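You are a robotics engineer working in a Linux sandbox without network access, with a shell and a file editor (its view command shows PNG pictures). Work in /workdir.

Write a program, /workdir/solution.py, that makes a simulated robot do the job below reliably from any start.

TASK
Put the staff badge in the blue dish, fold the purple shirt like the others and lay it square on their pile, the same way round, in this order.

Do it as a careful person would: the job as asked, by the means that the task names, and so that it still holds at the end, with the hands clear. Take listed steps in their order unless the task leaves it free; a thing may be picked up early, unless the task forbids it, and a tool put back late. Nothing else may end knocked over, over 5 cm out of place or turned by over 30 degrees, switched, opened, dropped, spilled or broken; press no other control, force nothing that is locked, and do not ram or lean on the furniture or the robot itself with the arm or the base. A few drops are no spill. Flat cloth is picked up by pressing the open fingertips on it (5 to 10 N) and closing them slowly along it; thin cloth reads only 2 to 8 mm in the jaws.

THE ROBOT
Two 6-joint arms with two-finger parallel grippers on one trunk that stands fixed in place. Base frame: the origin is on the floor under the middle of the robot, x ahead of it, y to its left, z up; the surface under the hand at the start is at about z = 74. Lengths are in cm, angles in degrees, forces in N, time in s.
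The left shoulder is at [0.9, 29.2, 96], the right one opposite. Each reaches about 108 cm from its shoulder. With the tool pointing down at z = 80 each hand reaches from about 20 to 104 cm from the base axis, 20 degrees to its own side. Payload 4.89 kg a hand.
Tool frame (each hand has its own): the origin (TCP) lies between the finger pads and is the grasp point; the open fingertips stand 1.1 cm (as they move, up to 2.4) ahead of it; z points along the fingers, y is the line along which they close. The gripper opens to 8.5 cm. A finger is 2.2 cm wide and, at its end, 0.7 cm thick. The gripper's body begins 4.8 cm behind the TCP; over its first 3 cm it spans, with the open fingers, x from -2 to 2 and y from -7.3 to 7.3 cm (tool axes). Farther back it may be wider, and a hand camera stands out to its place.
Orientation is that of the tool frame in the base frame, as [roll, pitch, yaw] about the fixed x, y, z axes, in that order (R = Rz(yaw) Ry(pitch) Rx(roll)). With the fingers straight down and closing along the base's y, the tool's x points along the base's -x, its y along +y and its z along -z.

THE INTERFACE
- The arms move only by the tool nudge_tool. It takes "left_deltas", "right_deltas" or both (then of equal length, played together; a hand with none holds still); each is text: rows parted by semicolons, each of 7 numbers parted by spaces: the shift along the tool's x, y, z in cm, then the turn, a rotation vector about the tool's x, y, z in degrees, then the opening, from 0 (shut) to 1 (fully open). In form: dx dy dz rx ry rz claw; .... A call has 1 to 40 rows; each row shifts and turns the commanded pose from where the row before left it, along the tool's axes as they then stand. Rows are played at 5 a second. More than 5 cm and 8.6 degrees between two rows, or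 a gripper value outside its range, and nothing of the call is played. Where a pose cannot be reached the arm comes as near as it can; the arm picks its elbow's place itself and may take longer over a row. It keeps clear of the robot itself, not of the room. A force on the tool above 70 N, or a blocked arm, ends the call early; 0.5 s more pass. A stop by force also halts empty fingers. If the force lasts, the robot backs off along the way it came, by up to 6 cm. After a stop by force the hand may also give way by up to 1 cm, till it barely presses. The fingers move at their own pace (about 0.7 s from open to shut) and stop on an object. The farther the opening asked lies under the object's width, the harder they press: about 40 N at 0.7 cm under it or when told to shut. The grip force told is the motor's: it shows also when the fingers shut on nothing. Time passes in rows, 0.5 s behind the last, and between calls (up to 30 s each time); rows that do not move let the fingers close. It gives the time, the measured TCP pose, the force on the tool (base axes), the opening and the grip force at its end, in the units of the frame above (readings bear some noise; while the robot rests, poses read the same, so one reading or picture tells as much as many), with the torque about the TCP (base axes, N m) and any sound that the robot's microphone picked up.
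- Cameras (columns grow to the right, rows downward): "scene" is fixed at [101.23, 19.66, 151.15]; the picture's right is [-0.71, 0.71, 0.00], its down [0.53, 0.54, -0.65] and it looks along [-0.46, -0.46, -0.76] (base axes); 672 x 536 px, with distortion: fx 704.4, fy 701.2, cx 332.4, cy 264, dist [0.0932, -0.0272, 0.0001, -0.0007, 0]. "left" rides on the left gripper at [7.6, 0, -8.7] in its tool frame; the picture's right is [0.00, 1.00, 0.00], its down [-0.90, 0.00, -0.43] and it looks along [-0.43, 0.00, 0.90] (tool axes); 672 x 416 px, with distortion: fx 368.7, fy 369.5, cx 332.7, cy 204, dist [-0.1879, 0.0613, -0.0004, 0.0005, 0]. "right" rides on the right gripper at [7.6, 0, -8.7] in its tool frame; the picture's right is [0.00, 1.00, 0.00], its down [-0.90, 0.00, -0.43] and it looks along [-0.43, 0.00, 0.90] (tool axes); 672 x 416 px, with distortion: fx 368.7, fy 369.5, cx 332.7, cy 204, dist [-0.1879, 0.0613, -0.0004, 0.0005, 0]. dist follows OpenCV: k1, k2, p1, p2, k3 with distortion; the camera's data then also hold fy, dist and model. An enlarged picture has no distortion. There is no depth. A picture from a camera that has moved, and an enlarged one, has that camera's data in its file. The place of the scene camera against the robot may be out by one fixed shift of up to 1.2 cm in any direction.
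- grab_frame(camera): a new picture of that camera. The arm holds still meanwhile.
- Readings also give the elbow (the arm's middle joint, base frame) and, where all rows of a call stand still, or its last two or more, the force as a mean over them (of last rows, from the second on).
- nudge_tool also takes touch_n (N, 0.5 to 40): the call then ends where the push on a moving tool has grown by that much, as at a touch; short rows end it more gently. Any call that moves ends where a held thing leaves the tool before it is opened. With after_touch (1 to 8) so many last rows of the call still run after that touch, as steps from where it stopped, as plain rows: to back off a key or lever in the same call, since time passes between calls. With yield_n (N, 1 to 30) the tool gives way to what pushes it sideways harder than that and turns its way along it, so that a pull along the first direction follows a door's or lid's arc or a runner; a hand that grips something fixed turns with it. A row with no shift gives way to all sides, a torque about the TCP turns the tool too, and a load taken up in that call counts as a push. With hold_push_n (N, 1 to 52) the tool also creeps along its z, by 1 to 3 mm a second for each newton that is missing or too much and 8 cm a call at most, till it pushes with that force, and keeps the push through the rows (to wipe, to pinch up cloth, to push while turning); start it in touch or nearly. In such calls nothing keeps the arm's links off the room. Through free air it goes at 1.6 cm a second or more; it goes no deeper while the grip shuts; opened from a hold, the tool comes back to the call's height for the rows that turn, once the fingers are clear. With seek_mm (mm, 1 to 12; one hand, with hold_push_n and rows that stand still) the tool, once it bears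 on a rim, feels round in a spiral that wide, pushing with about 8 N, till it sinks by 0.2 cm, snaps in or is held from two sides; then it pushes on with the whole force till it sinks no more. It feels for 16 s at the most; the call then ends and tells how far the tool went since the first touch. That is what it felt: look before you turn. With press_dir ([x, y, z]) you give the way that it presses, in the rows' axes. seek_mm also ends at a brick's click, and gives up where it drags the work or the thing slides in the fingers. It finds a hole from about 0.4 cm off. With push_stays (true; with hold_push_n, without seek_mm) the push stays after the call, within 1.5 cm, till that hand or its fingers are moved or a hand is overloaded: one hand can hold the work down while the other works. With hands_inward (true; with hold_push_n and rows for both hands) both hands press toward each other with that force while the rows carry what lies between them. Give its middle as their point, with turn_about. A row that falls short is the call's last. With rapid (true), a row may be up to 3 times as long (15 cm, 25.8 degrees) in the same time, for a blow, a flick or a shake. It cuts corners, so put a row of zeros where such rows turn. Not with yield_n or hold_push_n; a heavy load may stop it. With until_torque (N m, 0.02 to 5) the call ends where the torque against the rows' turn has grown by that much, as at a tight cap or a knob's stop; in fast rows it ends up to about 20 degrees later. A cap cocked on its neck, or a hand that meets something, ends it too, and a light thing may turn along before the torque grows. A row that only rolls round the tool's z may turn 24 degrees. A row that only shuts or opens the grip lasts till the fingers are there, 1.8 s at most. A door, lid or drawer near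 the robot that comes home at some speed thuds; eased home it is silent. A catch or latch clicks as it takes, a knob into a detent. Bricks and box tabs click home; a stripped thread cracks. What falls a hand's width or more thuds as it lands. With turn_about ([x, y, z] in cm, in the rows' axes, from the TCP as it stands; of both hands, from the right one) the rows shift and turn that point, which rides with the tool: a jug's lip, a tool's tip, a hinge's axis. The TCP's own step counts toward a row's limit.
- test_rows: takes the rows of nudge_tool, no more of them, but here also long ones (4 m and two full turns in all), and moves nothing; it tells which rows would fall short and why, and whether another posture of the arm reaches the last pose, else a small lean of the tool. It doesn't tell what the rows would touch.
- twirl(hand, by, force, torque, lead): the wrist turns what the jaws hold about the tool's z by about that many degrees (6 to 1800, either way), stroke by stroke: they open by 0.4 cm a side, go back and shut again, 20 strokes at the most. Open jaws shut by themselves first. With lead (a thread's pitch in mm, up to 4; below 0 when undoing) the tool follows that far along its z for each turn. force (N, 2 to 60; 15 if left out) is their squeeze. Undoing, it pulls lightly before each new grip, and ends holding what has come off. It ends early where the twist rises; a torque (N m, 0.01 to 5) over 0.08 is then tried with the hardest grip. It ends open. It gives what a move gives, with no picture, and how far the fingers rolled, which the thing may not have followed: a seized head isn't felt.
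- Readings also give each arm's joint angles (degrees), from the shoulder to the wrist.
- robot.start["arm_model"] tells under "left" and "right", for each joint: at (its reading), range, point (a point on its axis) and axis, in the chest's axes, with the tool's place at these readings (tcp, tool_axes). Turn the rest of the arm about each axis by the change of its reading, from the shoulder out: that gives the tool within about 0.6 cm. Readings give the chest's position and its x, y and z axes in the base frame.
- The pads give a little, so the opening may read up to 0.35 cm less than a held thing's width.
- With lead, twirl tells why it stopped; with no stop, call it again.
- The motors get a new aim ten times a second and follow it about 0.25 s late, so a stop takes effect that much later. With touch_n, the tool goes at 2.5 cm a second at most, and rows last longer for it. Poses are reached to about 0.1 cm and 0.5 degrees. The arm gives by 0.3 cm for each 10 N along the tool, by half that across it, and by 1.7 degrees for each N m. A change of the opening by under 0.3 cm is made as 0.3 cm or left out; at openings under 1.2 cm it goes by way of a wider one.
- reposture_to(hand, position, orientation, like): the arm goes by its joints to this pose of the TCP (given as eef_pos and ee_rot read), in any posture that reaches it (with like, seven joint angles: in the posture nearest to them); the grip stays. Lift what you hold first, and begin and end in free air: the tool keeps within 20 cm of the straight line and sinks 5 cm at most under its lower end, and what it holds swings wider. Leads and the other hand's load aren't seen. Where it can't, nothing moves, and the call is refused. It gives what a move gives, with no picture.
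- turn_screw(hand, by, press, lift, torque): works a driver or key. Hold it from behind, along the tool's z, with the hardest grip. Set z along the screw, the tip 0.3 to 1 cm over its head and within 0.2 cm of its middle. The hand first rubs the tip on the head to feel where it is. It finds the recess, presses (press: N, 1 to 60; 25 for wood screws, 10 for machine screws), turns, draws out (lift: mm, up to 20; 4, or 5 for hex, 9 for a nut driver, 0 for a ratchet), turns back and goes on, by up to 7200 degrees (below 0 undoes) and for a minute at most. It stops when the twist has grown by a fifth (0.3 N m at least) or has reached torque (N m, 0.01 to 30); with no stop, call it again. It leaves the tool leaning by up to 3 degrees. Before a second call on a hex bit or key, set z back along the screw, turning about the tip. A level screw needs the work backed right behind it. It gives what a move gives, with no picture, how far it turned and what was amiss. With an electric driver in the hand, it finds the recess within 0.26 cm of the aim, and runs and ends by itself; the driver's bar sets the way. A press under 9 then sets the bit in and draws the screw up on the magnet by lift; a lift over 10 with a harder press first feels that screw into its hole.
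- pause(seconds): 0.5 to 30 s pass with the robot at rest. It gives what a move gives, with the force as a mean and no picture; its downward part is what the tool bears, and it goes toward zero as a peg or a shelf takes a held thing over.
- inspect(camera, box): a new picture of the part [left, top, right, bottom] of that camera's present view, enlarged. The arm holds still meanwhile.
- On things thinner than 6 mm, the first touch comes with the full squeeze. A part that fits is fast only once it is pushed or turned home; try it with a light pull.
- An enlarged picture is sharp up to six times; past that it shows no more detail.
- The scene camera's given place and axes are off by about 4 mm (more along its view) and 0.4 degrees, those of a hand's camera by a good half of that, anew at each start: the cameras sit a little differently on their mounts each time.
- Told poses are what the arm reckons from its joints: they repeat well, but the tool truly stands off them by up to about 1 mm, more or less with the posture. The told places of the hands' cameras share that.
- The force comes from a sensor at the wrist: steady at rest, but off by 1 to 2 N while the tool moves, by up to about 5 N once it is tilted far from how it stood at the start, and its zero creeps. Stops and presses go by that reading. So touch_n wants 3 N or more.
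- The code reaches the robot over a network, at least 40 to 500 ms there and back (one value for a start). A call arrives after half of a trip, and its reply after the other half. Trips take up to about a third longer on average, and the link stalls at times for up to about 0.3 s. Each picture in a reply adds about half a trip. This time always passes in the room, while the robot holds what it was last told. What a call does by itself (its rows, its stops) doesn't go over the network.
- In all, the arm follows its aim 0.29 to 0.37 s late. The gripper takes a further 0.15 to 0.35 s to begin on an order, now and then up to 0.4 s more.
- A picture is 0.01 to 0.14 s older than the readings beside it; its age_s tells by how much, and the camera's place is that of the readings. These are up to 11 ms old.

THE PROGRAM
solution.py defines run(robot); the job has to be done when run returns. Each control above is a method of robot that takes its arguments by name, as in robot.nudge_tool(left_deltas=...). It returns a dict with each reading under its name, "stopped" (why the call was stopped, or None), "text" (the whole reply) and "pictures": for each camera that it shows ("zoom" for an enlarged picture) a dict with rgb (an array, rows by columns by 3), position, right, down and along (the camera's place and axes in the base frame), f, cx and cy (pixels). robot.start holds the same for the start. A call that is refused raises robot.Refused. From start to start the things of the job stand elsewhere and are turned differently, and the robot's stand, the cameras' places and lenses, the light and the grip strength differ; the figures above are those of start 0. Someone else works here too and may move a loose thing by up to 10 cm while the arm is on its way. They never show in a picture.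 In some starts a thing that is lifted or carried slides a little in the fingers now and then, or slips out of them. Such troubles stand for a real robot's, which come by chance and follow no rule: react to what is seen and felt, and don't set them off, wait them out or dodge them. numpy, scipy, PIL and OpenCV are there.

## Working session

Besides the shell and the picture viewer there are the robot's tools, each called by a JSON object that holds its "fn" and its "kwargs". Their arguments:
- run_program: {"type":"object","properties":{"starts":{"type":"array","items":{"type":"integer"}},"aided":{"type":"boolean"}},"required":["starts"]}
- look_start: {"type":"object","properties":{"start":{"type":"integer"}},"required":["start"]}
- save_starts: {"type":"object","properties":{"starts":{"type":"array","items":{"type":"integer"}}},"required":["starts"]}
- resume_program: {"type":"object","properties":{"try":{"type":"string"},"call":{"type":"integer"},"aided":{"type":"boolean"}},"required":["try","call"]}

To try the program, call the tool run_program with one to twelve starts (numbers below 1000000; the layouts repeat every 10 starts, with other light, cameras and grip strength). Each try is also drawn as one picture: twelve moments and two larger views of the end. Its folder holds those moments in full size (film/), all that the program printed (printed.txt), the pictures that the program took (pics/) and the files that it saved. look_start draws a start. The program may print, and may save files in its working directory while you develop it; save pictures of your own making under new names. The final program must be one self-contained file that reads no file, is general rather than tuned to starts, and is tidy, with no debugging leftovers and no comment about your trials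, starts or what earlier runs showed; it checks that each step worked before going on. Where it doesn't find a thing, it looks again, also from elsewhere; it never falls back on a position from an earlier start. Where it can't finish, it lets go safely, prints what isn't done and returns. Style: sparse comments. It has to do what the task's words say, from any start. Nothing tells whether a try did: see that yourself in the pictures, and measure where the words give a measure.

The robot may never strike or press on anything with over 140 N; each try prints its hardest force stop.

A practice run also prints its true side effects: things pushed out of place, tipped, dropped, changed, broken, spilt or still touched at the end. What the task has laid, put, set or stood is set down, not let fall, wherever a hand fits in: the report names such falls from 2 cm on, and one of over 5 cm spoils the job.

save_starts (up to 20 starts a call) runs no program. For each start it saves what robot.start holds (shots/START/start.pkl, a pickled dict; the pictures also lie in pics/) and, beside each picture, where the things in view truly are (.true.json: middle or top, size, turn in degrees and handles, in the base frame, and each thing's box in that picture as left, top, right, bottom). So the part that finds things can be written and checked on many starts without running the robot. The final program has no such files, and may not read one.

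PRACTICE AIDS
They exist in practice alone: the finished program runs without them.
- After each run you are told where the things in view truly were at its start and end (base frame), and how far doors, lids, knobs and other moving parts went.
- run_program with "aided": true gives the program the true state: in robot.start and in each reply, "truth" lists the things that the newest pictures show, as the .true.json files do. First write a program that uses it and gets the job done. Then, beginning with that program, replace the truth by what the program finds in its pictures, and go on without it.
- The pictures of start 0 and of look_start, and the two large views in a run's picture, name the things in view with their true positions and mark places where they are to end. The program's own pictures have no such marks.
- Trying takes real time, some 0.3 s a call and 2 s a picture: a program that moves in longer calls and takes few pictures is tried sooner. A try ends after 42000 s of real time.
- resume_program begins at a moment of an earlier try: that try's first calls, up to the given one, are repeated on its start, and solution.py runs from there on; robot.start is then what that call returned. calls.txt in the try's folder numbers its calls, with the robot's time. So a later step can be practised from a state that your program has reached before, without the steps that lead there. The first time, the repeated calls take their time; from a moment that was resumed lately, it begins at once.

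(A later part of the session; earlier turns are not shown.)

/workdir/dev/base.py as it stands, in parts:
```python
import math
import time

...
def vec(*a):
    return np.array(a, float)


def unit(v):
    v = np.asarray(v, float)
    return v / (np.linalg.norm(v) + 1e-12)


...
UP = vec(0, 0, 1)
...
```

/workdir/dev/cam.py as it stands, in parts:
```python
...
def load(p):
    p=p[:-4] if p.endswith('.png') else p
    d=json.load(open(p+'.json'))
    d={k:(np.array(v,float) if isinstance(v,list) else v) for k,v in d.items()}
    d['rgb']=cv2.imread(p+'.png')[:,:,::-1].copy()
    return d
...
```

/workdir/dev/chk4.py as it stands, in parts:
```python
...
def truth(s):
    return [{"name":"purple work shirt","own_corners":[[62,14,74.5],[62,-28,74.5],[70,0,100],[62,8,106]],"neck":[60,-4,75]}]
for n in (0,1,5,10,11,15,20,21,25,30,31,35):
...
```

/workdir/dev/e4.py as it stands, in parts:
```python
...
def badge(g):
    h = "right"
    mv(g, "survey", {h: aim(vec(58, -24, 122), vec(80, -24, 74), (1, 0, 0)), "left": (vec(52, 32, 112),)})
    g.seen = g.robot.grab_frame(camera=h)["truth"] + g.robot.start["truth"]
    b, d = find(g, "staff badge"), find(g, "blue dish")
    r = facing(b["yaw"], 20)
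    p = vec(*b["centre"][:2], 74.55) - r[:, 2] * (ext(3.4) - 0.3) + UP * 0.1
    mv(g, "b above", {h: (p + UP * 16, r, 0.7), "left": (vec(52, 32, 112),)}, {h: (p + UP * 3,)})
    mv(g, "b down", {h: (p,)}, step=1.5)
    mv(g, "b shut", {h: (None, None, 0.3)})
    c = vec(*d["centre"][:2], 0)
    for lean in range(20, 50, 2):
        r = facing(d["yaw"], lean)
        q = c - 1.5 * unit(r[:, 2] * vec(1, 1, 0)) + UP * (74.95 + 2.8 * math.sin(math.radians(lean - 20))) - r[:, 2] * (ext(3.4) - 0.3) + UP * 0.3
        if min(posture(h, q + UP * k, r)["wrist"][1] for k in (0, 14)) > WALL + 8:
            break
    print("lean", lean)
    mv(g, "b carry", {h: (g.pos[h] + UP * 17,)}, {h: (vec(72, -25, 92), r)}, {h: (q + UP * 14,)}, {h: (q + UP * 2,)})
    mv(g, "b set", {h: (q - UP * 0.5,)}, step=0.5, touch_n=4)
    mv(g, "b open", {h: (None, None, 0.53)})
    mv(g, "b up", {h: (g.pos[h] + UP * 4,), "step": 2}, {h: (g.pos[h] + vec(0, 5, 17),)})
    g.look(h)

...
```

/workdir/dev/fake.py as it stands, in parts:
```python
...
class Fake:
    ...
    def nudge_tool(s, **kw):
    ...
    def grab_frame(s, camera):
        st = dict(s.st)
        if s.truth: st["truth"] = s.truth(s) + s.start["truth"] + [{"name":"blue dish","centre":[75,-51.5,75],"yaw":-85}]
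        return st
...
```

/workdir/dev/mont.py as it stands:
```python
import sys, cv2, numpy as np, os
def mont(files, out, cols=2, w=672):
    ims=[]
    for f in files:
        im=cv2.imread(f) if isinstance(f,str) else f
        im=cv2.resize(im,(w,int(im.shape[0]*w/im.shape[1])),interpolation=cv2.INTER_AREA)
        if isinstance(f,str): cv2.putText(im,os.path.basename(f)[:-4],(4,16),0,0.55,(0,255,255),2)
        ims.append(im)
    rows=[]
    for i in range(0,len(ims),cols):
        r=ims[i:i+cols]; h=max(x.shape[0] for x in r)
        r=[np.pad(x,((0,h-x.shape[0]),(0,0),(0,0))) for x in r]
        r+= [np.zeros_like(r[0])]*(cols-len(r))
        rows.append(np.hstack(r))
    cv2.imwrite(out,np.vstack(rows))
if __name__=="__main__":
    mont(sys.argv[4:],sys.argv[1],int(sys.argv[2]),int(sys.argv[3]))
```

View /workdir/tmp/a.png

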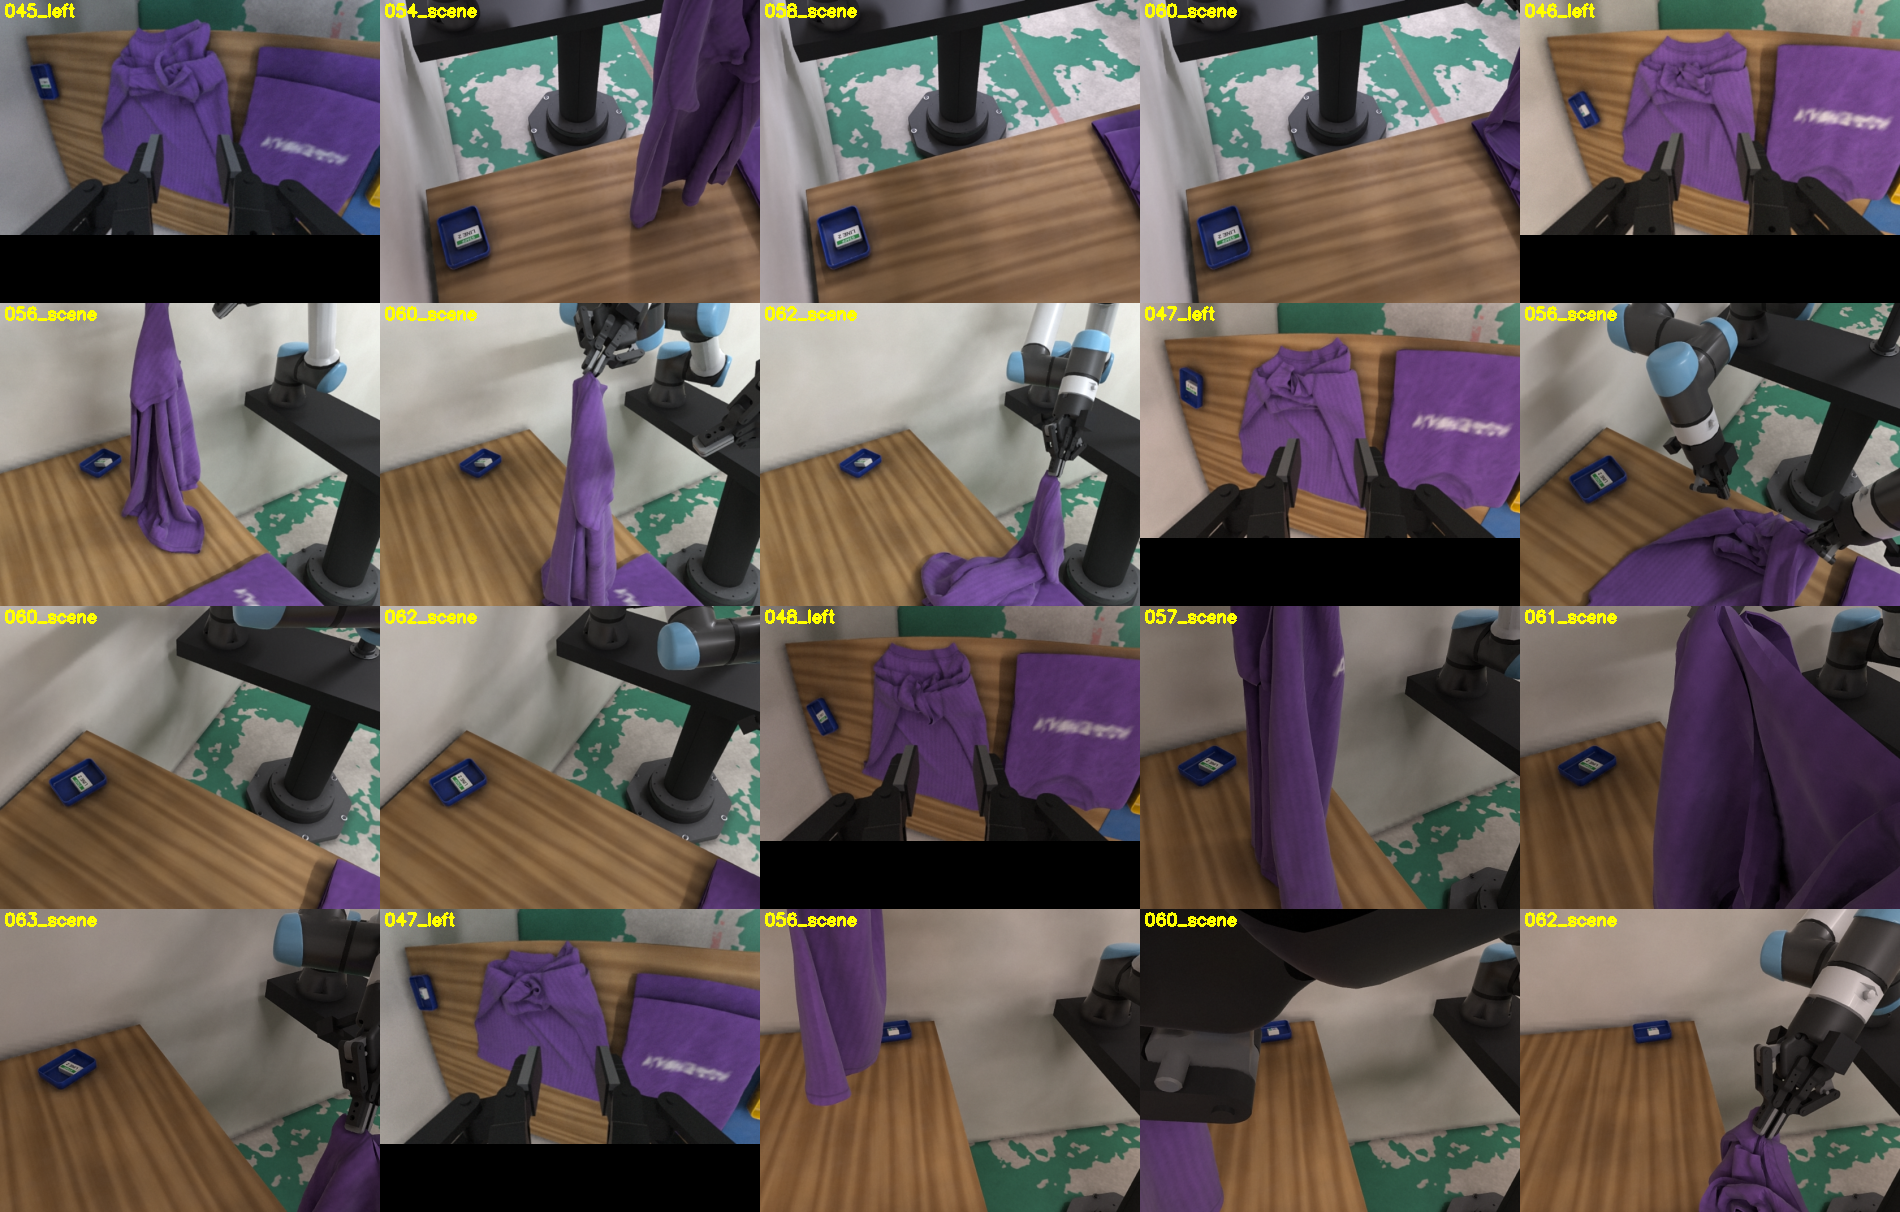

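```bash
cd /workdir/dev; cat > vis.py <<'E'


def project(pic, points):
    d = np.asarray(points, float) - pic["position"]
    depth = d @ pic["along"]
    x, y = (d @ pic[k] / np.maximum(depth, 1e-3) for k in ("right", "down"))
    r2 = x * x + y * y
    k1, k2, p1, p2, k3 = pic.get("dist", (0,) * 5)
    gain = 1 + r2 * (k1 + r2 * (k2 + r2 * k3))
    u = pic["f"] * (x * gain + 2 * p1 * x * y + p2 * (r2 + 2 * x * x)) + pic["cx"]
    v = pic.get("fy", pic["f"]) * (y * gain + p1 * (r2 + 2 * y * y) + 2 * p2 * x * y) + pic["cy"]
    return np.where(((depth > 0.5) & (r2 < 1.9))[..., None], np.stack([u, v], -1), -1e3)


def rays(pic, pixels):
    lens = np.array([[pic["f"], 0, pic["cx"]], [0, pic.get("fy", pic["f"]), pic["cy"]], [0, 0, 1]])
    flat = cv2.undistortPoints(np.asarray(pixels, float).reshape(-1, 1, 2), lens, vec(*pic.get("dist", (0,) * 5)))[:, 0]
    d = flat[:, :1] * pic["right"] + flat[:, 1:] * pic["down"] + pic["along"]
    return d / np.linalg.norm(d, axis=1, keepdims=True)


def colours(pic):
    """Per pixel: log red/green, log blue/green, log brightness, and 1 where the fingers don't hide the view."""
    if "colours" not in pic:
        c = np.log(cv2.GaussianBlur(np.asarray(pic["rgb"], np.float32), (0, 0), 0.7) + 6)
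        a, b, light = c[..., 0] - c[..., 1], c[..., 2] - c[..., 1], c.mean(-1)
        dull = (abs(a) < 0.2) & (abs(b) < 0.2)
        dull[:225] = False
        parts, _ = ndimage.label(ndimage.binary_opening(dull, iterations=2))
        low = parts[-4]
        fingers = ndimage.binary_dilation(np.isin(parts, low[low > 0]), iterations=3) & pic.get("on_hand", False)
        pic["colours"] = np.dstack([a, b, light, ~fingers]).astype(np.float32)
    return pic["colours"]


def purple(c):
    return (c[..., 0] > 0.12) & (c[..., 1] > 0.22)


def disc(radius):
    n = int(round(radius))
    return cv2.getStructuringElement(cv2.MORPH_ELLIPSE, (2 * n + 1, 2 * n + 1))


class TopView:
    """A picture laid flat on a level plane; rows run along x and columns along y."""

    def __init__(self, pic, z, box, scale=4):
        self.pic, self.z, self.scale = pic, z, scale
        self.x, self.y = np.meshgrid(*(np.arange(lo, hi, 1 / scale) for lo, hi in box), indexing="ij")
        uv = project(pic, np.dstack([self.x, self.y, np.full_like(self.x, z)])).astype(np.float32)
        c = cv2.remap(colours(pic), uv[..., 0], uv[..., 1], cv2.INTER_LINEAR)
        self.a, self.b, self.light = c[..., 0], c[..., 1], c[..., 2]
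        self.seen = c[..., 3] > 0.9
        self.cloth = purple(c) & self.seen

    def opened(self, mask, cm):
        return cv2.morphologyEx(mask.astype(np.uint8), cv2.MORPH_OPEN, disc(cm * self.scale)) > 0

    def closed(self, mask, cm):
        return cv2.morphologyEx(mask.astype(np.uint8), cv2.MORPH_CLOSE, disc(cm * self.scale)) > 0

    def depth(self, mask):
        return ndimage.distance_transform_edt(mask) / self.scale

    def area(self, mask):
        return mask.sum() / self.scale ** 2

    def points(self, mask):
        return np.column_stack([self.x[mask], self.y[mask]])

    def best(self, score):
        i = np.unravel_index(np.argmax(score), score.shape)
        return vec(self.x[i], self.y[i])

    def blobs(self, mask, least, most=1e9):
        """Filled regions within an area range, the largest first."""
        parts, _ = ndimage.label(ndimage.binary_fill_holes(mask))
        sizes = np.bincount(parts.ravel())[1:] / self.scale ** 2
        return [parts == i + 1 for i in np.argsort(-sizes) if least <= sizes[i] <= most]

    def whole(self, mask):
        rim = ndimage.binary_dilation(mask, iterations=2)
        return self.seen[rim].mean() > 0.995 and not (rim[[0, -1]].any() or rim[:, [0, -1]].any())

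    def box(self, mask):
        """The tightest rectangle round a region; its yaw is that of the longer side."""
        mid, (p, q), angle = cv2.minAreaRect(self.points(mask).astype(np.float32))
        yaw = (angle + (0 if p >= q else 90) + 90) % 180 - 90
        long, short = max(p, q), min(p, q)
        return Box(vec(*mid), long, short, yaw, self.area(mask) / max(long * short, 1e-6))


Box = namedtuple("Box", "mid long short yaw fill")
ROOM = ((35, 125), (-100, 80))


def around(point, half):
    return (point[0] - half, point[0] + half), (point[1] - half, point[1] + half)


def find_dish(pic, table, box=ROOM):
    v = TopView(pic, table + 1.8, box, 4 if box is ROOM else 10)
    blue = v.closed((v.a < 0.02) & (v.b > 0.3) & (v.b > 0.55 + 0.15 * v.a) & v.seen, 0.6)
    for blob in v.blobs(v.opened(ndimage.binary_fill_holes(blue), 1.0), 60, 190):
        b = v.box(blob)
        if b.fill > 0.8 and b.long < 2 * b.short and v.whole(blob):
            return b


def find_badge(pic, z, box=ROOM):
    """The white block with a green band, its middle at height z."""
    v = TopView(pic, z, box, 5 if box is ROOM else 12)
    green = (v.a < -0.2) & (v.b < 0.12) & (v.a < v.b) & v.seen
    white = (abs(v.a) < 0.17) & (abs(v.b) < 0.22) & (v.light > np.median(v.light[v.seen]) + 0.05) & v.seen
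    found = []
    for blob in v.blobs(v.opened(ndimage.binary_fill_holes(v.closed(green | white, 0.35)), 0.6), 11, 42):
        b = v.box(blob)
        if b.fill > 0.72 and 4.2 < b.long < 8.5 and 2.5 < b.short < 5.8 and 0.03 < green[blob].mean() < 0.5:
            found.append(b)
    return max(found, key=lambda b: b.fill, default=None)


def find_table(pic, z, sample):
    """The table top's mask, by its colour next to a point on it."""
    v = TopView(pic, z, ROOM)
    near = (np.hypot(v.x - sample[0], v.y - sample[1]) < 22) & v.seen & ~v.cloth
    a, b = np.median(v.a[near]), np.median(v.b[near])
    top = v.opened((v.a > 0.4 * a) & (v.b < 0.62 * b) & (v.b > b - 0.35) & v.seen, 0.5)
    return v, max(v.blobs(top, 0), key=lambda m: (m & near).sum()) & top


def table_limits(v, top):
    """Where the table's front edge and its right end are."""
    cols = np.flatnonzero(top.sum(0) > 5 * v.scale)
    first = top[:, cols].argmax(0)
    clear = v.seen[np.maximum(first - 4, 0), cols]
    edge = np.percentile(v.x[first[clear], 0], 35)
    rows = np.flatnonzero((v.x[:, 0] > edge + 3) & (v.x[:, 0] < edge + 25) & top.any(1))
    return edge, np.median(v.y[0, top[rows].argmax(1)])


def find_garments(pic, table):
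    """The pile's rectangle and the middle of the loose shirt."""
    v = TopView(pic, table + 3, ROOM, 3)
    pile = heap = None
    for blob in v.blobs(v.opened(v.cloth, 0.7), 150):
        b = v.box(blob)
        if b.fill > 0.87 and v.whole(blob):
            pile = pile or b
        elif heap is None and b.fill < 0.84:
            heap = v.points(blob).mean(0)
    return pile, heap


def match_height(pics, mid, half, heights):
    """The height at which two pictures agree best about a patch."""
    scores = []
    for z in heights:
        views = [TopView(p, z, around(mid, half), 3) for p in pics]
        both = views[0].seen & views[1].seen
        marks = [(v.light - cv2.GaussianBlur(v.light, (0, 0), 8))[both] for v in views]
        scores.append(np.corrcoef(*marks)[0, 1] if both.sum() > 200 else -1)
    return heights[int(np.argmax(scores))], max(scores)


def find_lobe(v, blob):
    """The middle of the nearest part that sticks out of a heap."""
    bulk = v.opened(blob, 0.62 * v.depth(blob).max())
    depth = v.depth(blob)
    lobes = v.blobs(v.opened(blob & ~bulk, 1.0), 14)
    spots = [v.points(m & (depth > min(2.6, depth[m].max() - 0.4))).mean(0) for m in lobes]
    return sorted(spots, key=lambda p: p[0])
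E
sed -i 's/^import time$/import time\nfrom collections import namedtuple/' base.py
cat > t1.py <<'E'
import glob,sys,json,numpy as np,time
from cam import load
exec(open('base.py').read()+open('vis.py').read())
for n in range(10):
    ps=[load(f) for f in sorted(glob.glob(f'../runs/010_start{n}/pics/*.png')) if '000_' not in f]
    for p in ps: p['on_hand']=True
    d={}
    for c in ('scene','left','right'):
        for t in json.load(open(f'../shots/{n}/pics/000_{c}.true.json'))['things']: d.setdefault(t['name'],t)
    off=np.array(d['purple work shirt']['centre'][:2])-(84.8,-19.8)
    t0=time.time()
    pile,heap=find_garments(ps[0],74); p2,h2=find_garments(ps[1],74)
    z,sc=match_height(ps[:2],pile.mid,11,np.arange(75,86,.25))
    v=TopView(ps[0],z-0.5,around(pile.mid,28)); b=v.box(v.blobs(v.cloth,300)[0])
    print(n,'pile z',z,round(sc,2),(b.mid-off).round(1),np.round(b[1:],2),'heap',(heap-off).round(1),(h2-off).round(1),p2 is not None)
    out=[]
    for p in ps[1::2]:
        v,top=find_table(p,74,h2); out.append((np.array(table_limits(v,top))-off).round(1))
        for b,t in ((find_dish(p,74),d['dish']),(find_badge(p,74.8),d['staff badge'])):
            out.append(None if b is None else (*(b.mid-t.get('centre',t.get('top'))[:2]).round(1),round(b.long,1),round(b.short,1),round((b.yaw-t['yaw']+45)%90-45)))
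    print('   ',*[str(o).replace('np.float64','') for o in out])
    for p in ps:
        v=TopView(p,75.5,around(h2,26)); bl=v.blobs(v.cloth,150)
        print('      ',[(q-off).round(1).tolist() for q in find_lobe(v,bl[0])],end='')
    print(round(time.time()-t0,1))
E
python3 t1.py
```

```text
0 pile z 77.25 0.97 [79. 29.] [35.25 29.    0.    0.92] heap [ 84.7 -19.2] [ 84.3 -19.3] False
    [ 59.8 -57.8] ((-0.5), (0.3), 12.3, 9.0, 0) ((-0.1), (0.3), 5.7, 3.5, 1) [ 60.  -57.5] ((-0.4), (0.4), 11.9, 9.2, 0) ((-0.3), (0.3), 5.7, 3.7, 1)
       [[78.8, -10.1]]       [[78.6, -10.5]]       [[79.1, -10.1], [91.4, -9.5]]       [[78.7, -10.4]]0.4
1 pile z 76.75 0.98 [79.5 29. ] [36.   29.    0.    0.93] heap [ 84.9 -19.4] [ 84.7 -19.8] True
    [ 60.  -47.5] ((-0.1), (-0.5), 12.2, 9.9, 0) ((-0.1), (0.0), 6.8, 4.1, 1) [ 60.2 -47.5] ((-0.1), (-0.4), 12.0, 10.1, 0) ((-0.6), (0.2), 7.2, 4.1, 0)
       [[78.8, -10.1]]       [[78.9, -10.8]]       [[79.0, -9.9], [91.7, -9.7]]       [[78.8, -10.6]]0.3
2 pile z 76.75 0.97 [79.9 29. ] [35.75 29.25  0.    0.92] heap [ 85.3 -19.6] [ 85.  -20.1] True
    [ 59.8 -59. ] ((0.1), (-0.5), 12.1, 9.8, 0) ((0.3), (-0.4), 6.0, 3.7, -1) [ 60.2 -59. ] ((0.1), (-0.5), 11.8, 9.7, 0) ((0.2), (-0.3), 5.8, 3.7, 0)
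       [[79.3, -10.2], [92.5, -9.8]]       [[79.2, -11.1]]       [[79.3, -9.8], [91.9, -9.6]]       [[79.4, -11.0]]0.3
3 pile z 77.25 0.66 [78.6 29.2] [35.21 28.08  0.58  0.94] heap [ 84.8 -18.8] [ 84.8 -19.5] True
    [ 59.5 -58. ] ((-0.3), (0.1), 12.3, 9.2, 0) ((0.1), (0.2), 6.0, 3.5, 1) [ 60.2 -57.2] ((-0.2), (0.1), 12.1, 9.6, 0) ((0.0), (0.2), 5.8, 3.5, 0)
       [[78.6, -9.3], [91.4, -9.0]]       [[79.2, -10.5]]       [[78.2, -8.3]]       [[78.9, -10.2]]0.3
4 pile z 76.75 0.82 [79.2 29. ] [35.75 28.75  0.    0.93] heap [ 85.1 -19.6] [ 84.7 -20.1] True
    [ 59.8 -59. ] ((-0.3), (-0.5), 11.8, 10.2, 0) ((-0.0), (-0.3), 5.9, 3.7, 0) [ 60. -59.] ((-0.3), (-0.6), 11.9, 10.3, -1) ((-0.2), (-0.3), 5.8, 3.7, 1)
       [[79.0, -10.0], [91.6, -9.6]]       [[79.0, -11.0]]       [[78.8, -9.4]]       [[79.2, -11.0]]0.3
5 pile z 76.75 0.92 [79.1 29.5] [35.5  29.25  0.    0.92] heap [ 84.8 -18.9] [ 84.4 -19.6] False
    [ 59.8 -58.2] ((-0.5), (0.1), 11.9, 9.6, 0) ((-0.1), (0.0), 6.0, 3.6, -1) [ 60.  -58.2] ((-0.4), (0.2), 11.7, 9.7, 0) ((-0.2), (-0.0), 5.9, 3.6, -1)
       [[78.9, -9.8]]       [[78.7, -10.8]]       [[79.2, -9.7], [91.7, -9.5]]       [[78.8, -10.6]]0.3
6 pile z 78.0 0.92 [79.1 29.3] [35.   28.5   0.    0.92] heap [ 85.3 -19.3] [ 85.3 -19.2] True
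    [ 60.5 -58. ] ((0.4), (0.3), 12.0, 9.7, 0) None [ 60.5 -58. ] ((0.4), (0.4), 11.7, 10.0, -1) ((0.4), (0.3), 5.7, 3.6, -1)
       [[79.3, -9.8], [92.1, -9.7]]       [[79.5, -10.3]]       [[79.1, -9.1]]       [[79.5, -10.4]]0.3
7 pile z 77.25 0.97 [79.  29.2] [35.25 29.    0.    0.93] heap [ 84.8 -19.3] [ 84.6 -19.6] True
    [ 59.5 -58.2] ((-0.4), (0.0), 12.5, 9.7, 0) ((-0.1), (0.3), 6.0, 3.6, 2) [ 60.  -58.2] None ((-0.2), (0.3), 5.8, 3.6, 2)
       [[78.6, -9.7], [91.1, -8.7]]       [[78.7, -10.5]]       [[78.8, -9.4], [91.6, -8.9]]       [[79.0, -10.5]]0.3
8 pile z 77.25 0.94 [79.2 28.8] [35.5  28.5   0.    0.93] heap [ 85.  -19.6] [ 84.7 -19.7] True
    [ 59.8 -58.8] ((-0.1), (-0.5), 12.9, 9.2, -1) ((-0.2), (-0.0), 5.9, 3.6, 0) [ 60.  -58.8] ((-0.0), (-0.4), 12.8, 9.7, 0) ((-0.3), (0.0), 5.8, 3.6, 1)
       [[79.0, -10.2], [91.6, -9.5]]       [[78.9, -10.7]]       [[78.7, -9.4]]       [[79.0, -10.6]]0.3
9 pile z 77.75 0.89 [79.1 28.8] [35.25 28.5   0.    0.93] heap [ 85.1 -19.9] [ 84.4 -19.4] True
    [ 59.5 -58.2] ((-0.4), (0.1), 12.2, 9.9, 0) ((-0.4), (0.3), 6.4, 3.7, 0) [ 59.8 -58.2] ((-0.3), (0.0), 12.1, 10.1, 0) ((-0.4), (0.4), 6.1, 3.7, 1)
       [[79.0, -10.4], [91.7, -10.0]]       [[78.6, -10.4]]       [[78.7, -9.5]]       [[78.8, -10.5]]0.3
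```

```bash
cd /workdir/dev; cat > t2.py <<'E'
import glob,sys,json,numpy as np,time
from cam import load
from mont import mont
exec(open('base.py').read()+open('vis.py').read())
ims=[];bad=0;tot=0
def tr(n):
    d={}
    for c in ('scene','left','right'):
        for t in json.load(open(f'../shots/{n}/pics/000_{c}.true.json'))['things']: d.setdefault(t['name'],t)
    return d
fs=[(n,f'../shots/{n}/pics/000_{c}.png') for n in range(40) for c in ('scene','left','right')]+[(n,f) for n in range(10) for f in sorted(glob.glob(f'../runs/010_start{n}/pics/*.png')) if '000_' not in f]
for n,f in fs:
    p=load(f); p['on_hand']='scene' not in f; d=tr(n)
    for name,fn,z in (('staff badge',find_badge,74.8),('dish',find_dish,74)):
        c=np.array(d[name].get('centre',d[name].get('top')))
        b=fn(p,z)
        v=TopView(p,75,around(c,4 if name!='dish' else 8)); vis=v.seen.all()
        if b is not None and np.linalg.norm(b.mid-c[:2])>2.2: print('WRONG',f,name,b)
        if vis:
            tot+=1
            if b is None:
                bad+=1; print('miss',f,name)
                u,w=project(p,c).astype(int); im=np.pad(p['rgb'],((50,50),(50,50),(0,0)))[w:w+100,u:u+100,::-1]
                ims.append(np.ascontiguousarray(im))
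print(bad,tot)
if ims: mont(ims[:24],'../tmp/a.png',8,200)
E
python3 t2.py
```

```text
miss ../shots/16/pics/000_right.png staff badge
miss ../shots/31/pics/000_right.png staff badge
miss ../runs/010_start6/pics/002_left.png staff badge
miss ../runs/010_start6/pics/003_right.png staff badge
4 218
```

View /workdir/tmp/a.png

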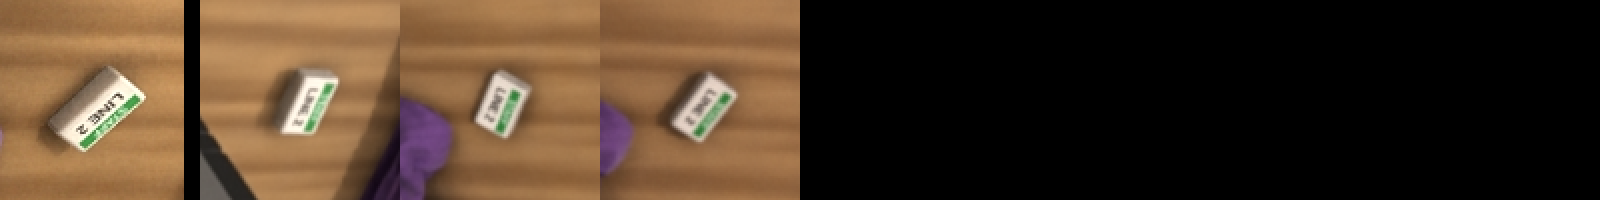

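```bash
cd /workdir/dev; python3 - <<'E'
s=open('vis.py').read()
s=s.replace("green = (v.a < -0.2) & (v.b < 0.12) & (v.a < v.b) & v.seen","green = (v.a < -0.12) & (v.b < 0.12) & v.seen")
s=s.replace("(abs(v.a) < 0.17) & (abs(v.b) < 0.22) & (v.light > np.median(v.light[v.seen]) + 0.05)","(abs(v.a) < 0.2) & (abs(v.b) < 0.27) & (v.light > np.median(v.light[v.seen]) + 0.22)")
s=s.replace("np.median(v.y[0, top[rows].argmax(1)])","np.percentile(v.y[0, top[rows].argmax(1)], 15)")
open('vis.py','w').write(s)
E
python3 t2.py; python3 t1.py | grep '^    \['; cat > t3.py <<'E'
import glob,sys,json,numpy as np,time,re,ast
from cam import load
exec(open('base.py').read()+open('vis.py').read())
for s in (1,5,10,11,15,20,21,25,30,31,35):
    fs=sorted(glob.glob(f'../runs/007_start{s}/pics/*left.png'))
    if len(fs)<3: continue
    tr=[ast.literal_eval(l.strip()[6:]) for l in open(f'../runs/007_start{s}/printed.txt') if l.strip().startswith('truth')]
    ps=[load(f) for f in fs[1:3]]
    for p in ps: p['on_hand']=True
    print(s,'truth',tr[1]['own_corners'][0],tr[1]['own_corners'][3],[q.round(1).tolist() for q in hanging_tips(ps,vec(66,-7))])
E
cat >> vis.py <<'E'


def outline_tips(pic, axis):
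    """Rays through the downward points of a hanging cloth's outline."""
    eye = vec(*pic["position"])
    across = unit(np.cross(UP, vec(*axis, 0) - eye))
    s, z = np.meshgrid(np.arange(-30, 30, 0.25), np.arange(60, 175, 0.25), indexing="ij")
    points = vec(*axis, 0) + s[..., None] * across + z[..., None] * UP
    uv = project(pic, points).astype(np.float32)
    c = cv2.remap(colours(pic), uv[..., 0], uv[..., 1], cv2.INTER_LINEAR)
    seen = c[..., 3] > 0.9
    parts, count = ndimage.label(ndimage.binary_opening(purple(c) & seen))
    if not count:
        return []
    cloth = parts == 1 + np.argmax(ndimage.sum(z - 60, parts, range(1, count + 1)))
    low = np.where(cloth.any(1), cloth.argmax(1), 10 ** 4)
    tips = []
    for i in np.flatnonzero((low == ndimage.minimum_filter1d(low, 17)) & (low < 10 ** 4)):
        run = np.flatnonzero((low <= low[i] + 2) & (abs(np.arange(len(low)) - i) < 9))
        tip = points[run, low[i]].mean(0)
        if seen[i, max(low[i] - 3, 0)] and all(np.linalg.norm(tip - t) > 2 for t in tips):
            tips.append(tip)
    return [unit(t - eye) for t in tips]


def hanging_tips(pics, axis):
    """Downward points of a hanging cloth that two pictures share, the lowest first."""
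    eyes = [vec(*p["position"]) for p in pics]
    pairs = []
    for i, d in enumerate(outline_tips(pics[0], axis)):
        for j, e in enumerate(outline_tips(pics[1], axis)):
            s, t = np.linalg.lstsq(np.column_stack([d, -e]), eyes[1] - eyes[0], rcond=None)[0]
            p, q = eyes[0] + s * d, eyes[1] + t * e
            if np.linalg.norm(p - q) < 2.0 and np.linalg.norm(p[:2] - axis) < 22:
                pairs.append((np.linalg.norm(p - q), i, j, (p + q) / 2))
    kept = []
    for pair in sorted(pairs, key=lambda k: k[0]):
        if all(pair[1] != k[1] and pair[2] != k[2] for k in kept):
            kept.append(pair)
    return sorted((k[3] for k in kept), key=lambda p: p[2])
E
python3 t3.py
```

```text
WRONG ../shots/32/pics/000_scene.png staff badge Box(mid=array([75.11791992, -9.08773708]), long=5.536330699920654, short=3.496626615524292, yaw=-29.054668426513672, fill=np.float64(0.973216841225845))
miss ../runs/010_start1/pics/006_right.png staff badge
1 218
    [ 59.8 -57.8] ((-0.5), (0.3), 12.3, 9.0, 0) ((-0.2), (0.3), 5.6, 3.5, -1) [ 60.  -57.8] ((-0.4), (0.4), 11.9, 9.2, 0) ((-0.2), (0.4), 5.7, 3.5, 1)
    [ 60.  -58.5] ((-0.1), (-0.5), 12.2, 9.9, 0) ((-0.1), (-0.1), 6.2, 3.7, 1) [ 60.2 -58.5] ((-0.1), (-0.4), 12.0, 10.1, 0) None
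    [ 59.8 -59. ] ((0.1), (-0.5), 12.1, 9.8, 0) ((0.3), (-0.3), 5.9, 3.6, -1) [ 60.2 -59. ] ((0.1), (-0.5), 11.8, 9.7, 0) ((0.2), (-0.3), 5.7, 3.6, 0)
    [ 59.5 -58. ] ((-0.3), (0.1), 12.3, 9.2, 0) ((0.1), (0.3), 6.0, 3.5, 0) [ 60.2 -58. ] ((-0.2), (0.1), 12.1, 9.6, 0) ((0.0), (0.3), 5.8, 3.5, 0)
    [ 59.8 -59. ] ((-0.3), (-0.5), 11.8, 10.2, 0) ((-0.0), (-0.3), 5.8, 3.5, 0) [ 60. -59.] ((-0.3), (-0.6), 11.9, 10.3, -1) ((-0.2), (-0.2), 5.7, 3.5, 0)
    [ 59.8 -58.2] ((-0.5), (0.1), 11.9, 9.6, 0) ((-0.2), (0.0), 5.9, 3.4, 0) [ 60.  -58.2] ((-0.4), (0.2), 11.7, 9.7, 0) ((-0.2), (0.1), 5.8, 3.5, -1)
    [ 60.5 -58. ] ((0.4), (0.3), 12.0, 9.7, 0) ((0.7), (0.4), 5.9, 3.5, 0) [ 60.5 -58. ] ((0.4), (0.4), 11.7, 10.0, -1) ((0.4), (0.4), 5.7, 3.5, -1)
    [ 59.5 -58.2] ((-0.4), (0.0), 12.5, 9.7, 0) ((-0.1), (0.3), 5.9, 3.5, -1) [ 60.  -58.2] None ((-0.2), (0.5), 5.8, 3.6, 2)
    [ 59.8 -58.8] ((-0.1), (-0.5), 12.9, 9.2, -1) ((-0.2), (-0.0), 5.9, 3.5, 0) [ 60.  -58.8] ((-0.0), (-0.4), 12.8, 9.7, 0) ((-0.3), (0.1), 5.7, 3.6, 1)
    [ 59.5 -58.2] ((-0.4), (0.1), 12.2, 9.9, 0) ((-0.3), (0.3), 6.0, 3.5, 2) [ 59.8 -58.2] ((-0.3), (0.0), 12.1, 10.1, 0) ((-0.4), (0.4), 5.9, 3.5, 0)
1 truth [66.9, -13.0, 99.2] [70.2, 2.1, 107.4] [[68.1, -16.8, 96.2], [73.7, -0.5, 104.5]]
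5 truth [61.3, -14.7, 99.1] [74.2, -2.2, 107.8] [[71.4, -2.3, 106.6]]
10 truth [61.9, -13.8, 99.1] [73.6, -1.1, 107.9] [[69.1, 1.2, 107.5]]
15 truth [60.8, -12.5, 98.4] [74.6, -2.2, 106.6] [[66.4, 1.8, 107.5]]
21 truth [67.9, -13.4, 98.4] [68.7, 3.5, 107.2] [[68.4, -16.3, 96.5], [69.6, 3.7, 105.4]]
25 truth [61.9, -12.6, 98.0] [74.5, -2.2, 105.8] [[71.3, -1.6, 104.9]]
30 truth [61.1, -10.4, 99.2] [74.4, -2.4, 107.7] [[69.0, 0.7, 107.7]]
```

```bash
cd /workdir/dev; cat > core.py <<'E'
import math
from collections import namedtuple

import cv2
import numpy as np
from scipy import ndimage
from scipy.spatial.transform import Rotation

HANDS = ("left", "right")
SIDE = {"left": 1, "right": -1}
OTHER = {"left": "right", "right": "left"}
AHEAD, LEFT, UP = np.eye(3)
JAW = 8.5
CAM_AT = np.array([7.6, 0, -8.7])
CAM_AXES = np.array([[0, 1, 0], [-0.903, 0, -0.43], [-0.43, 0, 0.903]]).T


class Trouble(Exception):
    """A step did not work."""


def vec(*a):
    return np.array(a, float)


def unit(v):
    return np.asarray(v, float) / (np.linalg.norm(v) + 1e-12)


def along(heading):
    return vec(math.cos(math.radians(heading)), math.sin(math.radians(heading)), 0)


def turn(axis, degrees):
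    return Rotation.from_rotvec(unit(axis) * degrees, degrees=True).as_matrix()


def down(yaw=0.0, lean=0.0, toward=0.0):
    """Fingers down, turned by yaw about the vertical, their tips leaned toward a heading."""
    return turn(along(toward - 90), lean) @ turn(UP, yaw) @ np.diag([-1.0, 1.0, -1.0])


def facing(heading, lean, roll=0.0):
    """Fingers leaned toward a heading; at roll 0 the jaws are level and the camera is underneath."""
    return down(heading + roll, lean, heading)


def aim(eye, target, fingers=AHEAD):
    """The pose that has the hand camera look from eye at target, the fingers on the given side of the picture."""
    a = unit(target - eye)
    d = unit(fingers - a * (a @ fingers))
    r = Rotation.from_matrix(np.column_stack([np.cross(d, a), d, a]) @ CAM_AXES.T).as_matrix()
    return eye - r @ CAM_AT, r


def gaze(r, target, distance):
    """The pose of orientation r that shows target above the fingers."""
    return target - r @ (distance * unit(CAM_AXES @ (0, -0.2, 1)) + CAM_AT), r


def reach(opening):
    """How far the fingertips stand ahead of the TCP."""
    return 2.4 - 5.7 * (1 - math.sqrt(1 - (max(0, opening / 2 - 0.62) / 5.7) ** 2))


def tips(point, r, opening=0.0):
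    """The pose that has the middle of the fingertips at a point."""
    return point - r[:, 2] * reach(opening), r, opening


def posture(hand, p, r):
    """An arm's joint angles, its spare reach, and how far right its elbow or wrist gets."""
    mirror = vec(1, -SIDE[hand], 1)
    base = vec(6, -42, 96)
    z, x = r[:, 2] * mirror, r[:, 0] * mirror
    w = p * mirror - 24.2 * z - base
    radius = math.sqrt(max(w[0] ** 2 + w[1] ** 2 - 13.4 ** 2, 1e-6))
    q1 = math.degrees(math.atan2(w[1], w[0]) - math.atan2(13.4, radius))
    out, across = along(q1), along(q1 + 90)
    u = unit(np.cross(z, across))
    a, b = radius - 10 * u @ out, w[2] - 10 * u[2]
    span = math.hypot(a, b)
    q3 = math.acos(np.clip((span ** 2 - 42.5 ** 2 - 39.2 ** 2) / (2 * 42.5 * 39.2), -1, 1))
    q2 = math.atan2(a, b) - math.atan2(39.2 * math.sin(q3), 42.5 + 39.2 * math.cos(q3))
    rest = [q2, q3, q2 + q3 - math.atan2(-u[2], u @ out), math.acos(np.clip(z @ across, -1, 1)),
            math.atan2(np.cross(-u, x) @ z, -u @ x)]
    right = min((base[1] + k * out[1]) * mirror[1] for k in (a, 42.5 * math.sin(q2)))
    return vec(q1, *np.degrees(rest)), 81.7 - span if radius > 6 else -99, right


def margin(hand, pose, wall):
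    """Roughly how many cm a pose is clear of the arm's limits and of the wall."""
    q, spare, right = posture(hand, *pose[:2])
    return min(spare - 0.3, right - wall - 8, (159 - q[2]) / 3, (268 - q[3]) / 3, (q[3] + 60) / 3,
               (72 - abs(q[4] - 90)) / 3, (171 - abs(q[5])) / 3)


def turning(hand, start, end):
    """The turn between two poses as a function of progress, rolling the way the wrist allows."""
    (p, r), (q, s) = start[:2], end[:2]
    z = r.T @ s[:, 2]
    swing = unit(np.cross(UP, z)) * math.acos(np.clip(z[2], -1, 1))
    roll = Rotation.from_matrix(Rotation.from_rotvec(-swing).as_matrix() @ r.T @ s).as_rotvec(degrees=True)[2]

    def at(f):
        return r @ Rotation.from_rotvec(swing * f).as_matrix() @ turn(UP, roll * f)

    if abs(roll) > 15:
        wrist = [posture(hand, p + f * (q - p), at(f))[0][5] for f in np.linspace(0, 1, 7)]
        if np.abs(np.diff(wrist)).max() > 200:
            roll -= math.copysign(360, roll)
    return at, math.hypot(math.degrees(np.linalg.norm(swing)), roll)


class Rig:
    """The robot, moved by legs: dicts of hand -> (position, orientation, opening), None where unchanged."""

    def __init__(self, robot):
        self.robot = robot
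        self.take(robot.start)
        self.asked = {h: min(JAW, self.width(h)) if self.width(h) > 1.5 else 0.0 for h in HANDS}

    def take(self, reply):
        self.last = reply
        self.pos = {h: vec(*reply[h + "_eef_pos"]) for h in HANDS}
        self.rot = {h: Rotation.from_euler("xyz", reply[h + "_ee_rot"], degrees=True).as_matrix() for h in HANDS}

    def width(self, hand):
        return self.last[hand + "_grip_width"]

    def force(self, hand):
        return vec(*self.last[hand + "_wrist_force"])

    def tip(self, hand):
        return self.pos[hand] + self.rot[hand][:, 2] * reach(self.width(hand))

    def plan(self, legs, step, spin):
        state = {h: (self.pos[h], self.rot[h], self.asked[h]) for h in HANDS}
        path = {h: [] for h in HANDS if any(h in leg for leg in legs)}
        for leg in legs:
            count, moves = leg.get("rows", 1), {}
            for h in path:
                goal = tuple(old if new is None else new for old, new in zip(state[h], (*leg.get(h, ()), *[None] * 3)))
                at, angle = turning(h, state[h], goal)
                far = np.linalg.norm(goal[0] - state[h][0])
                count = max(count, math.ceil(far / leg.get("step", step) - 1e-6), math.ceil(angle / spin - 1e-6))
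                moves[h], state[h] = (state[h], goal, at), goal
            for h, ((p, _, c), (q, _, d), at) in moves.items():
                path[h] += [(p + f * (q - p), at(f), c + f * (d - c)) for f in np.arange(1, count + 1) / count]
        return path

    def rows(self, hand, poses):
        p, r, rows = self.pos[hand], self.rot[hand], []
        for q, s, opening in poses:
            row = (*r.T @ (q - p), *Rotation.from_matrix(r.T @ s).as_rotvec(degrees=True), np.clip(opening / JAW, 0, 1))
            rows.append(" ".join("%.3f" % v for v in row))
            p, r = q, s
        return "; ".join(rows)

    def go(self, *legs, step=4.5, spin=8.0, **options):
        """Plays the legs; gives the reason if the robot stopped early."""
        path = self.plan(legs, step, spin)
        for i in range(0, max(map(len, path.values())), 40):
            part = {h: poses[i:i + 40] for h, poses in path.items()}
            self.take(self.robot.nudge_tool(**{h + "_deltas": self.rows(h, v) for h, v in part.items()}, **options))
            self.asked.update({h: poses[-1][2] for h, poses in part.items()})
            if self.last["stopped"]:
                return self.last["stopped"]

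    def look(self, camera):
        pic = dict(self.robot.grab_frame(camera=camera)["pictures"][camera], on_hand=camera != "scene")
        return {**pic, **{k: vec(*pic[k]) for k in ("position", "right", "down", "along")}}
E
python3 - <<'E'
import pickle
s=pickle.load(open('/workdir/shots/0/start.pkl','rb'))
print({k:(type(v).__name__, v if k!='rgb' else v.shape) for k,v in s['pictures']['left'].items()})
E
grep -h "STOP" ../runs/00*/printed.txt | sed 's/.*STOP//' | cut -c1-140 | sed 's/[0-9]\+/N/g' | sort | uniq -c | sort -rn | head; grep -h "##" ../runs/00*/printed.txt | sed 's/.*## //' | cut -c1-200 | sed 's/[0-9]\+/N/g' | sort | uniq -c | sort -rn | head; cat ../runs/007_start30/calls.txt | cut -c1-150 | sed -n 1,16p
```

```text
{'position': ('ndarray', array([ 47.89,   7.74, 110.39])), 'right': ('ndarray', array([7.e-04, 1.e+00, 9.e-04])), 'down': ('ndarray', array([ 0.9028, -0.0011,  0.43  ])), 'along': ('ndarray', array([ 4.300e-01,  5.000e-04, -9.028e-01])), 'f': ('float', 368.7), 'cx': ('float', 332.7), 'cy': ('float', 204.0), 'fy': ('float', 369.5), 'dist': ('ndarray', array([-0.1879,  0.0613, -0.0004,  0.0005,  0.    ])), 'model': ('str', 'radial'), 'age_s': ('float', 0.023), 'rgb': ('ndarray', (416, 672, 3))}
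     10  stopped in row N (right hand): the force on the tool changed by as much as was asked; the commanded pose now lies on the row's line, as far
      1  stopped in row N (right hand): the held thing left the tool; the commanded pose is now the measured one ## stopped in row N (right hand): t
      1  stopped in row N (left hand): the force on the tool passed its limit at N N (the readings are from after the stop); the commanded pose is
      1  stopped in row N (left hand): the force on the tool changed by as much as was asked; the commanded pose now lies on the row's line, as far 
     15 stops so far: N, the hardest at N N
     10 stopped in row N (right hand): the force on the tool changed by as much as was asked; the commanded pose now lies on the row's line, as far along as the tool got
      1 stopped in row N (right hand): the held thing left the tool; the commanded pose is now the measured one
      1 stopped in row N (left hand): the force on the tool passed its limit at N N (the readings are from after the stop); the commanded pose is now the measured one
      1 stopped in row N (left hand): the force on the tool changed by as much as was asked; the commanded pose now lies on the row's line, as far along as the tool got
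1 3.2 s nudge_tool
2 3.4 s grab_frame
3 7.3 s nudge_tool
4 8.6 s nudge_tool
5 10.9 s nudge_tool
6 15.8 s nudge_tool
7 17.0 s nudge_tool
8 18.5 s nudge_tool
9 20.7 s nudge_tool
10 21.0 s grab_frame
11 26.0 s nudge_tool
12 27.3 s nudge_tool
13 30.5 s nudge_tool
14 35.8 s nudge_tool
15 36.0 s grab_frame
16 39.4 s nudge_tool
```

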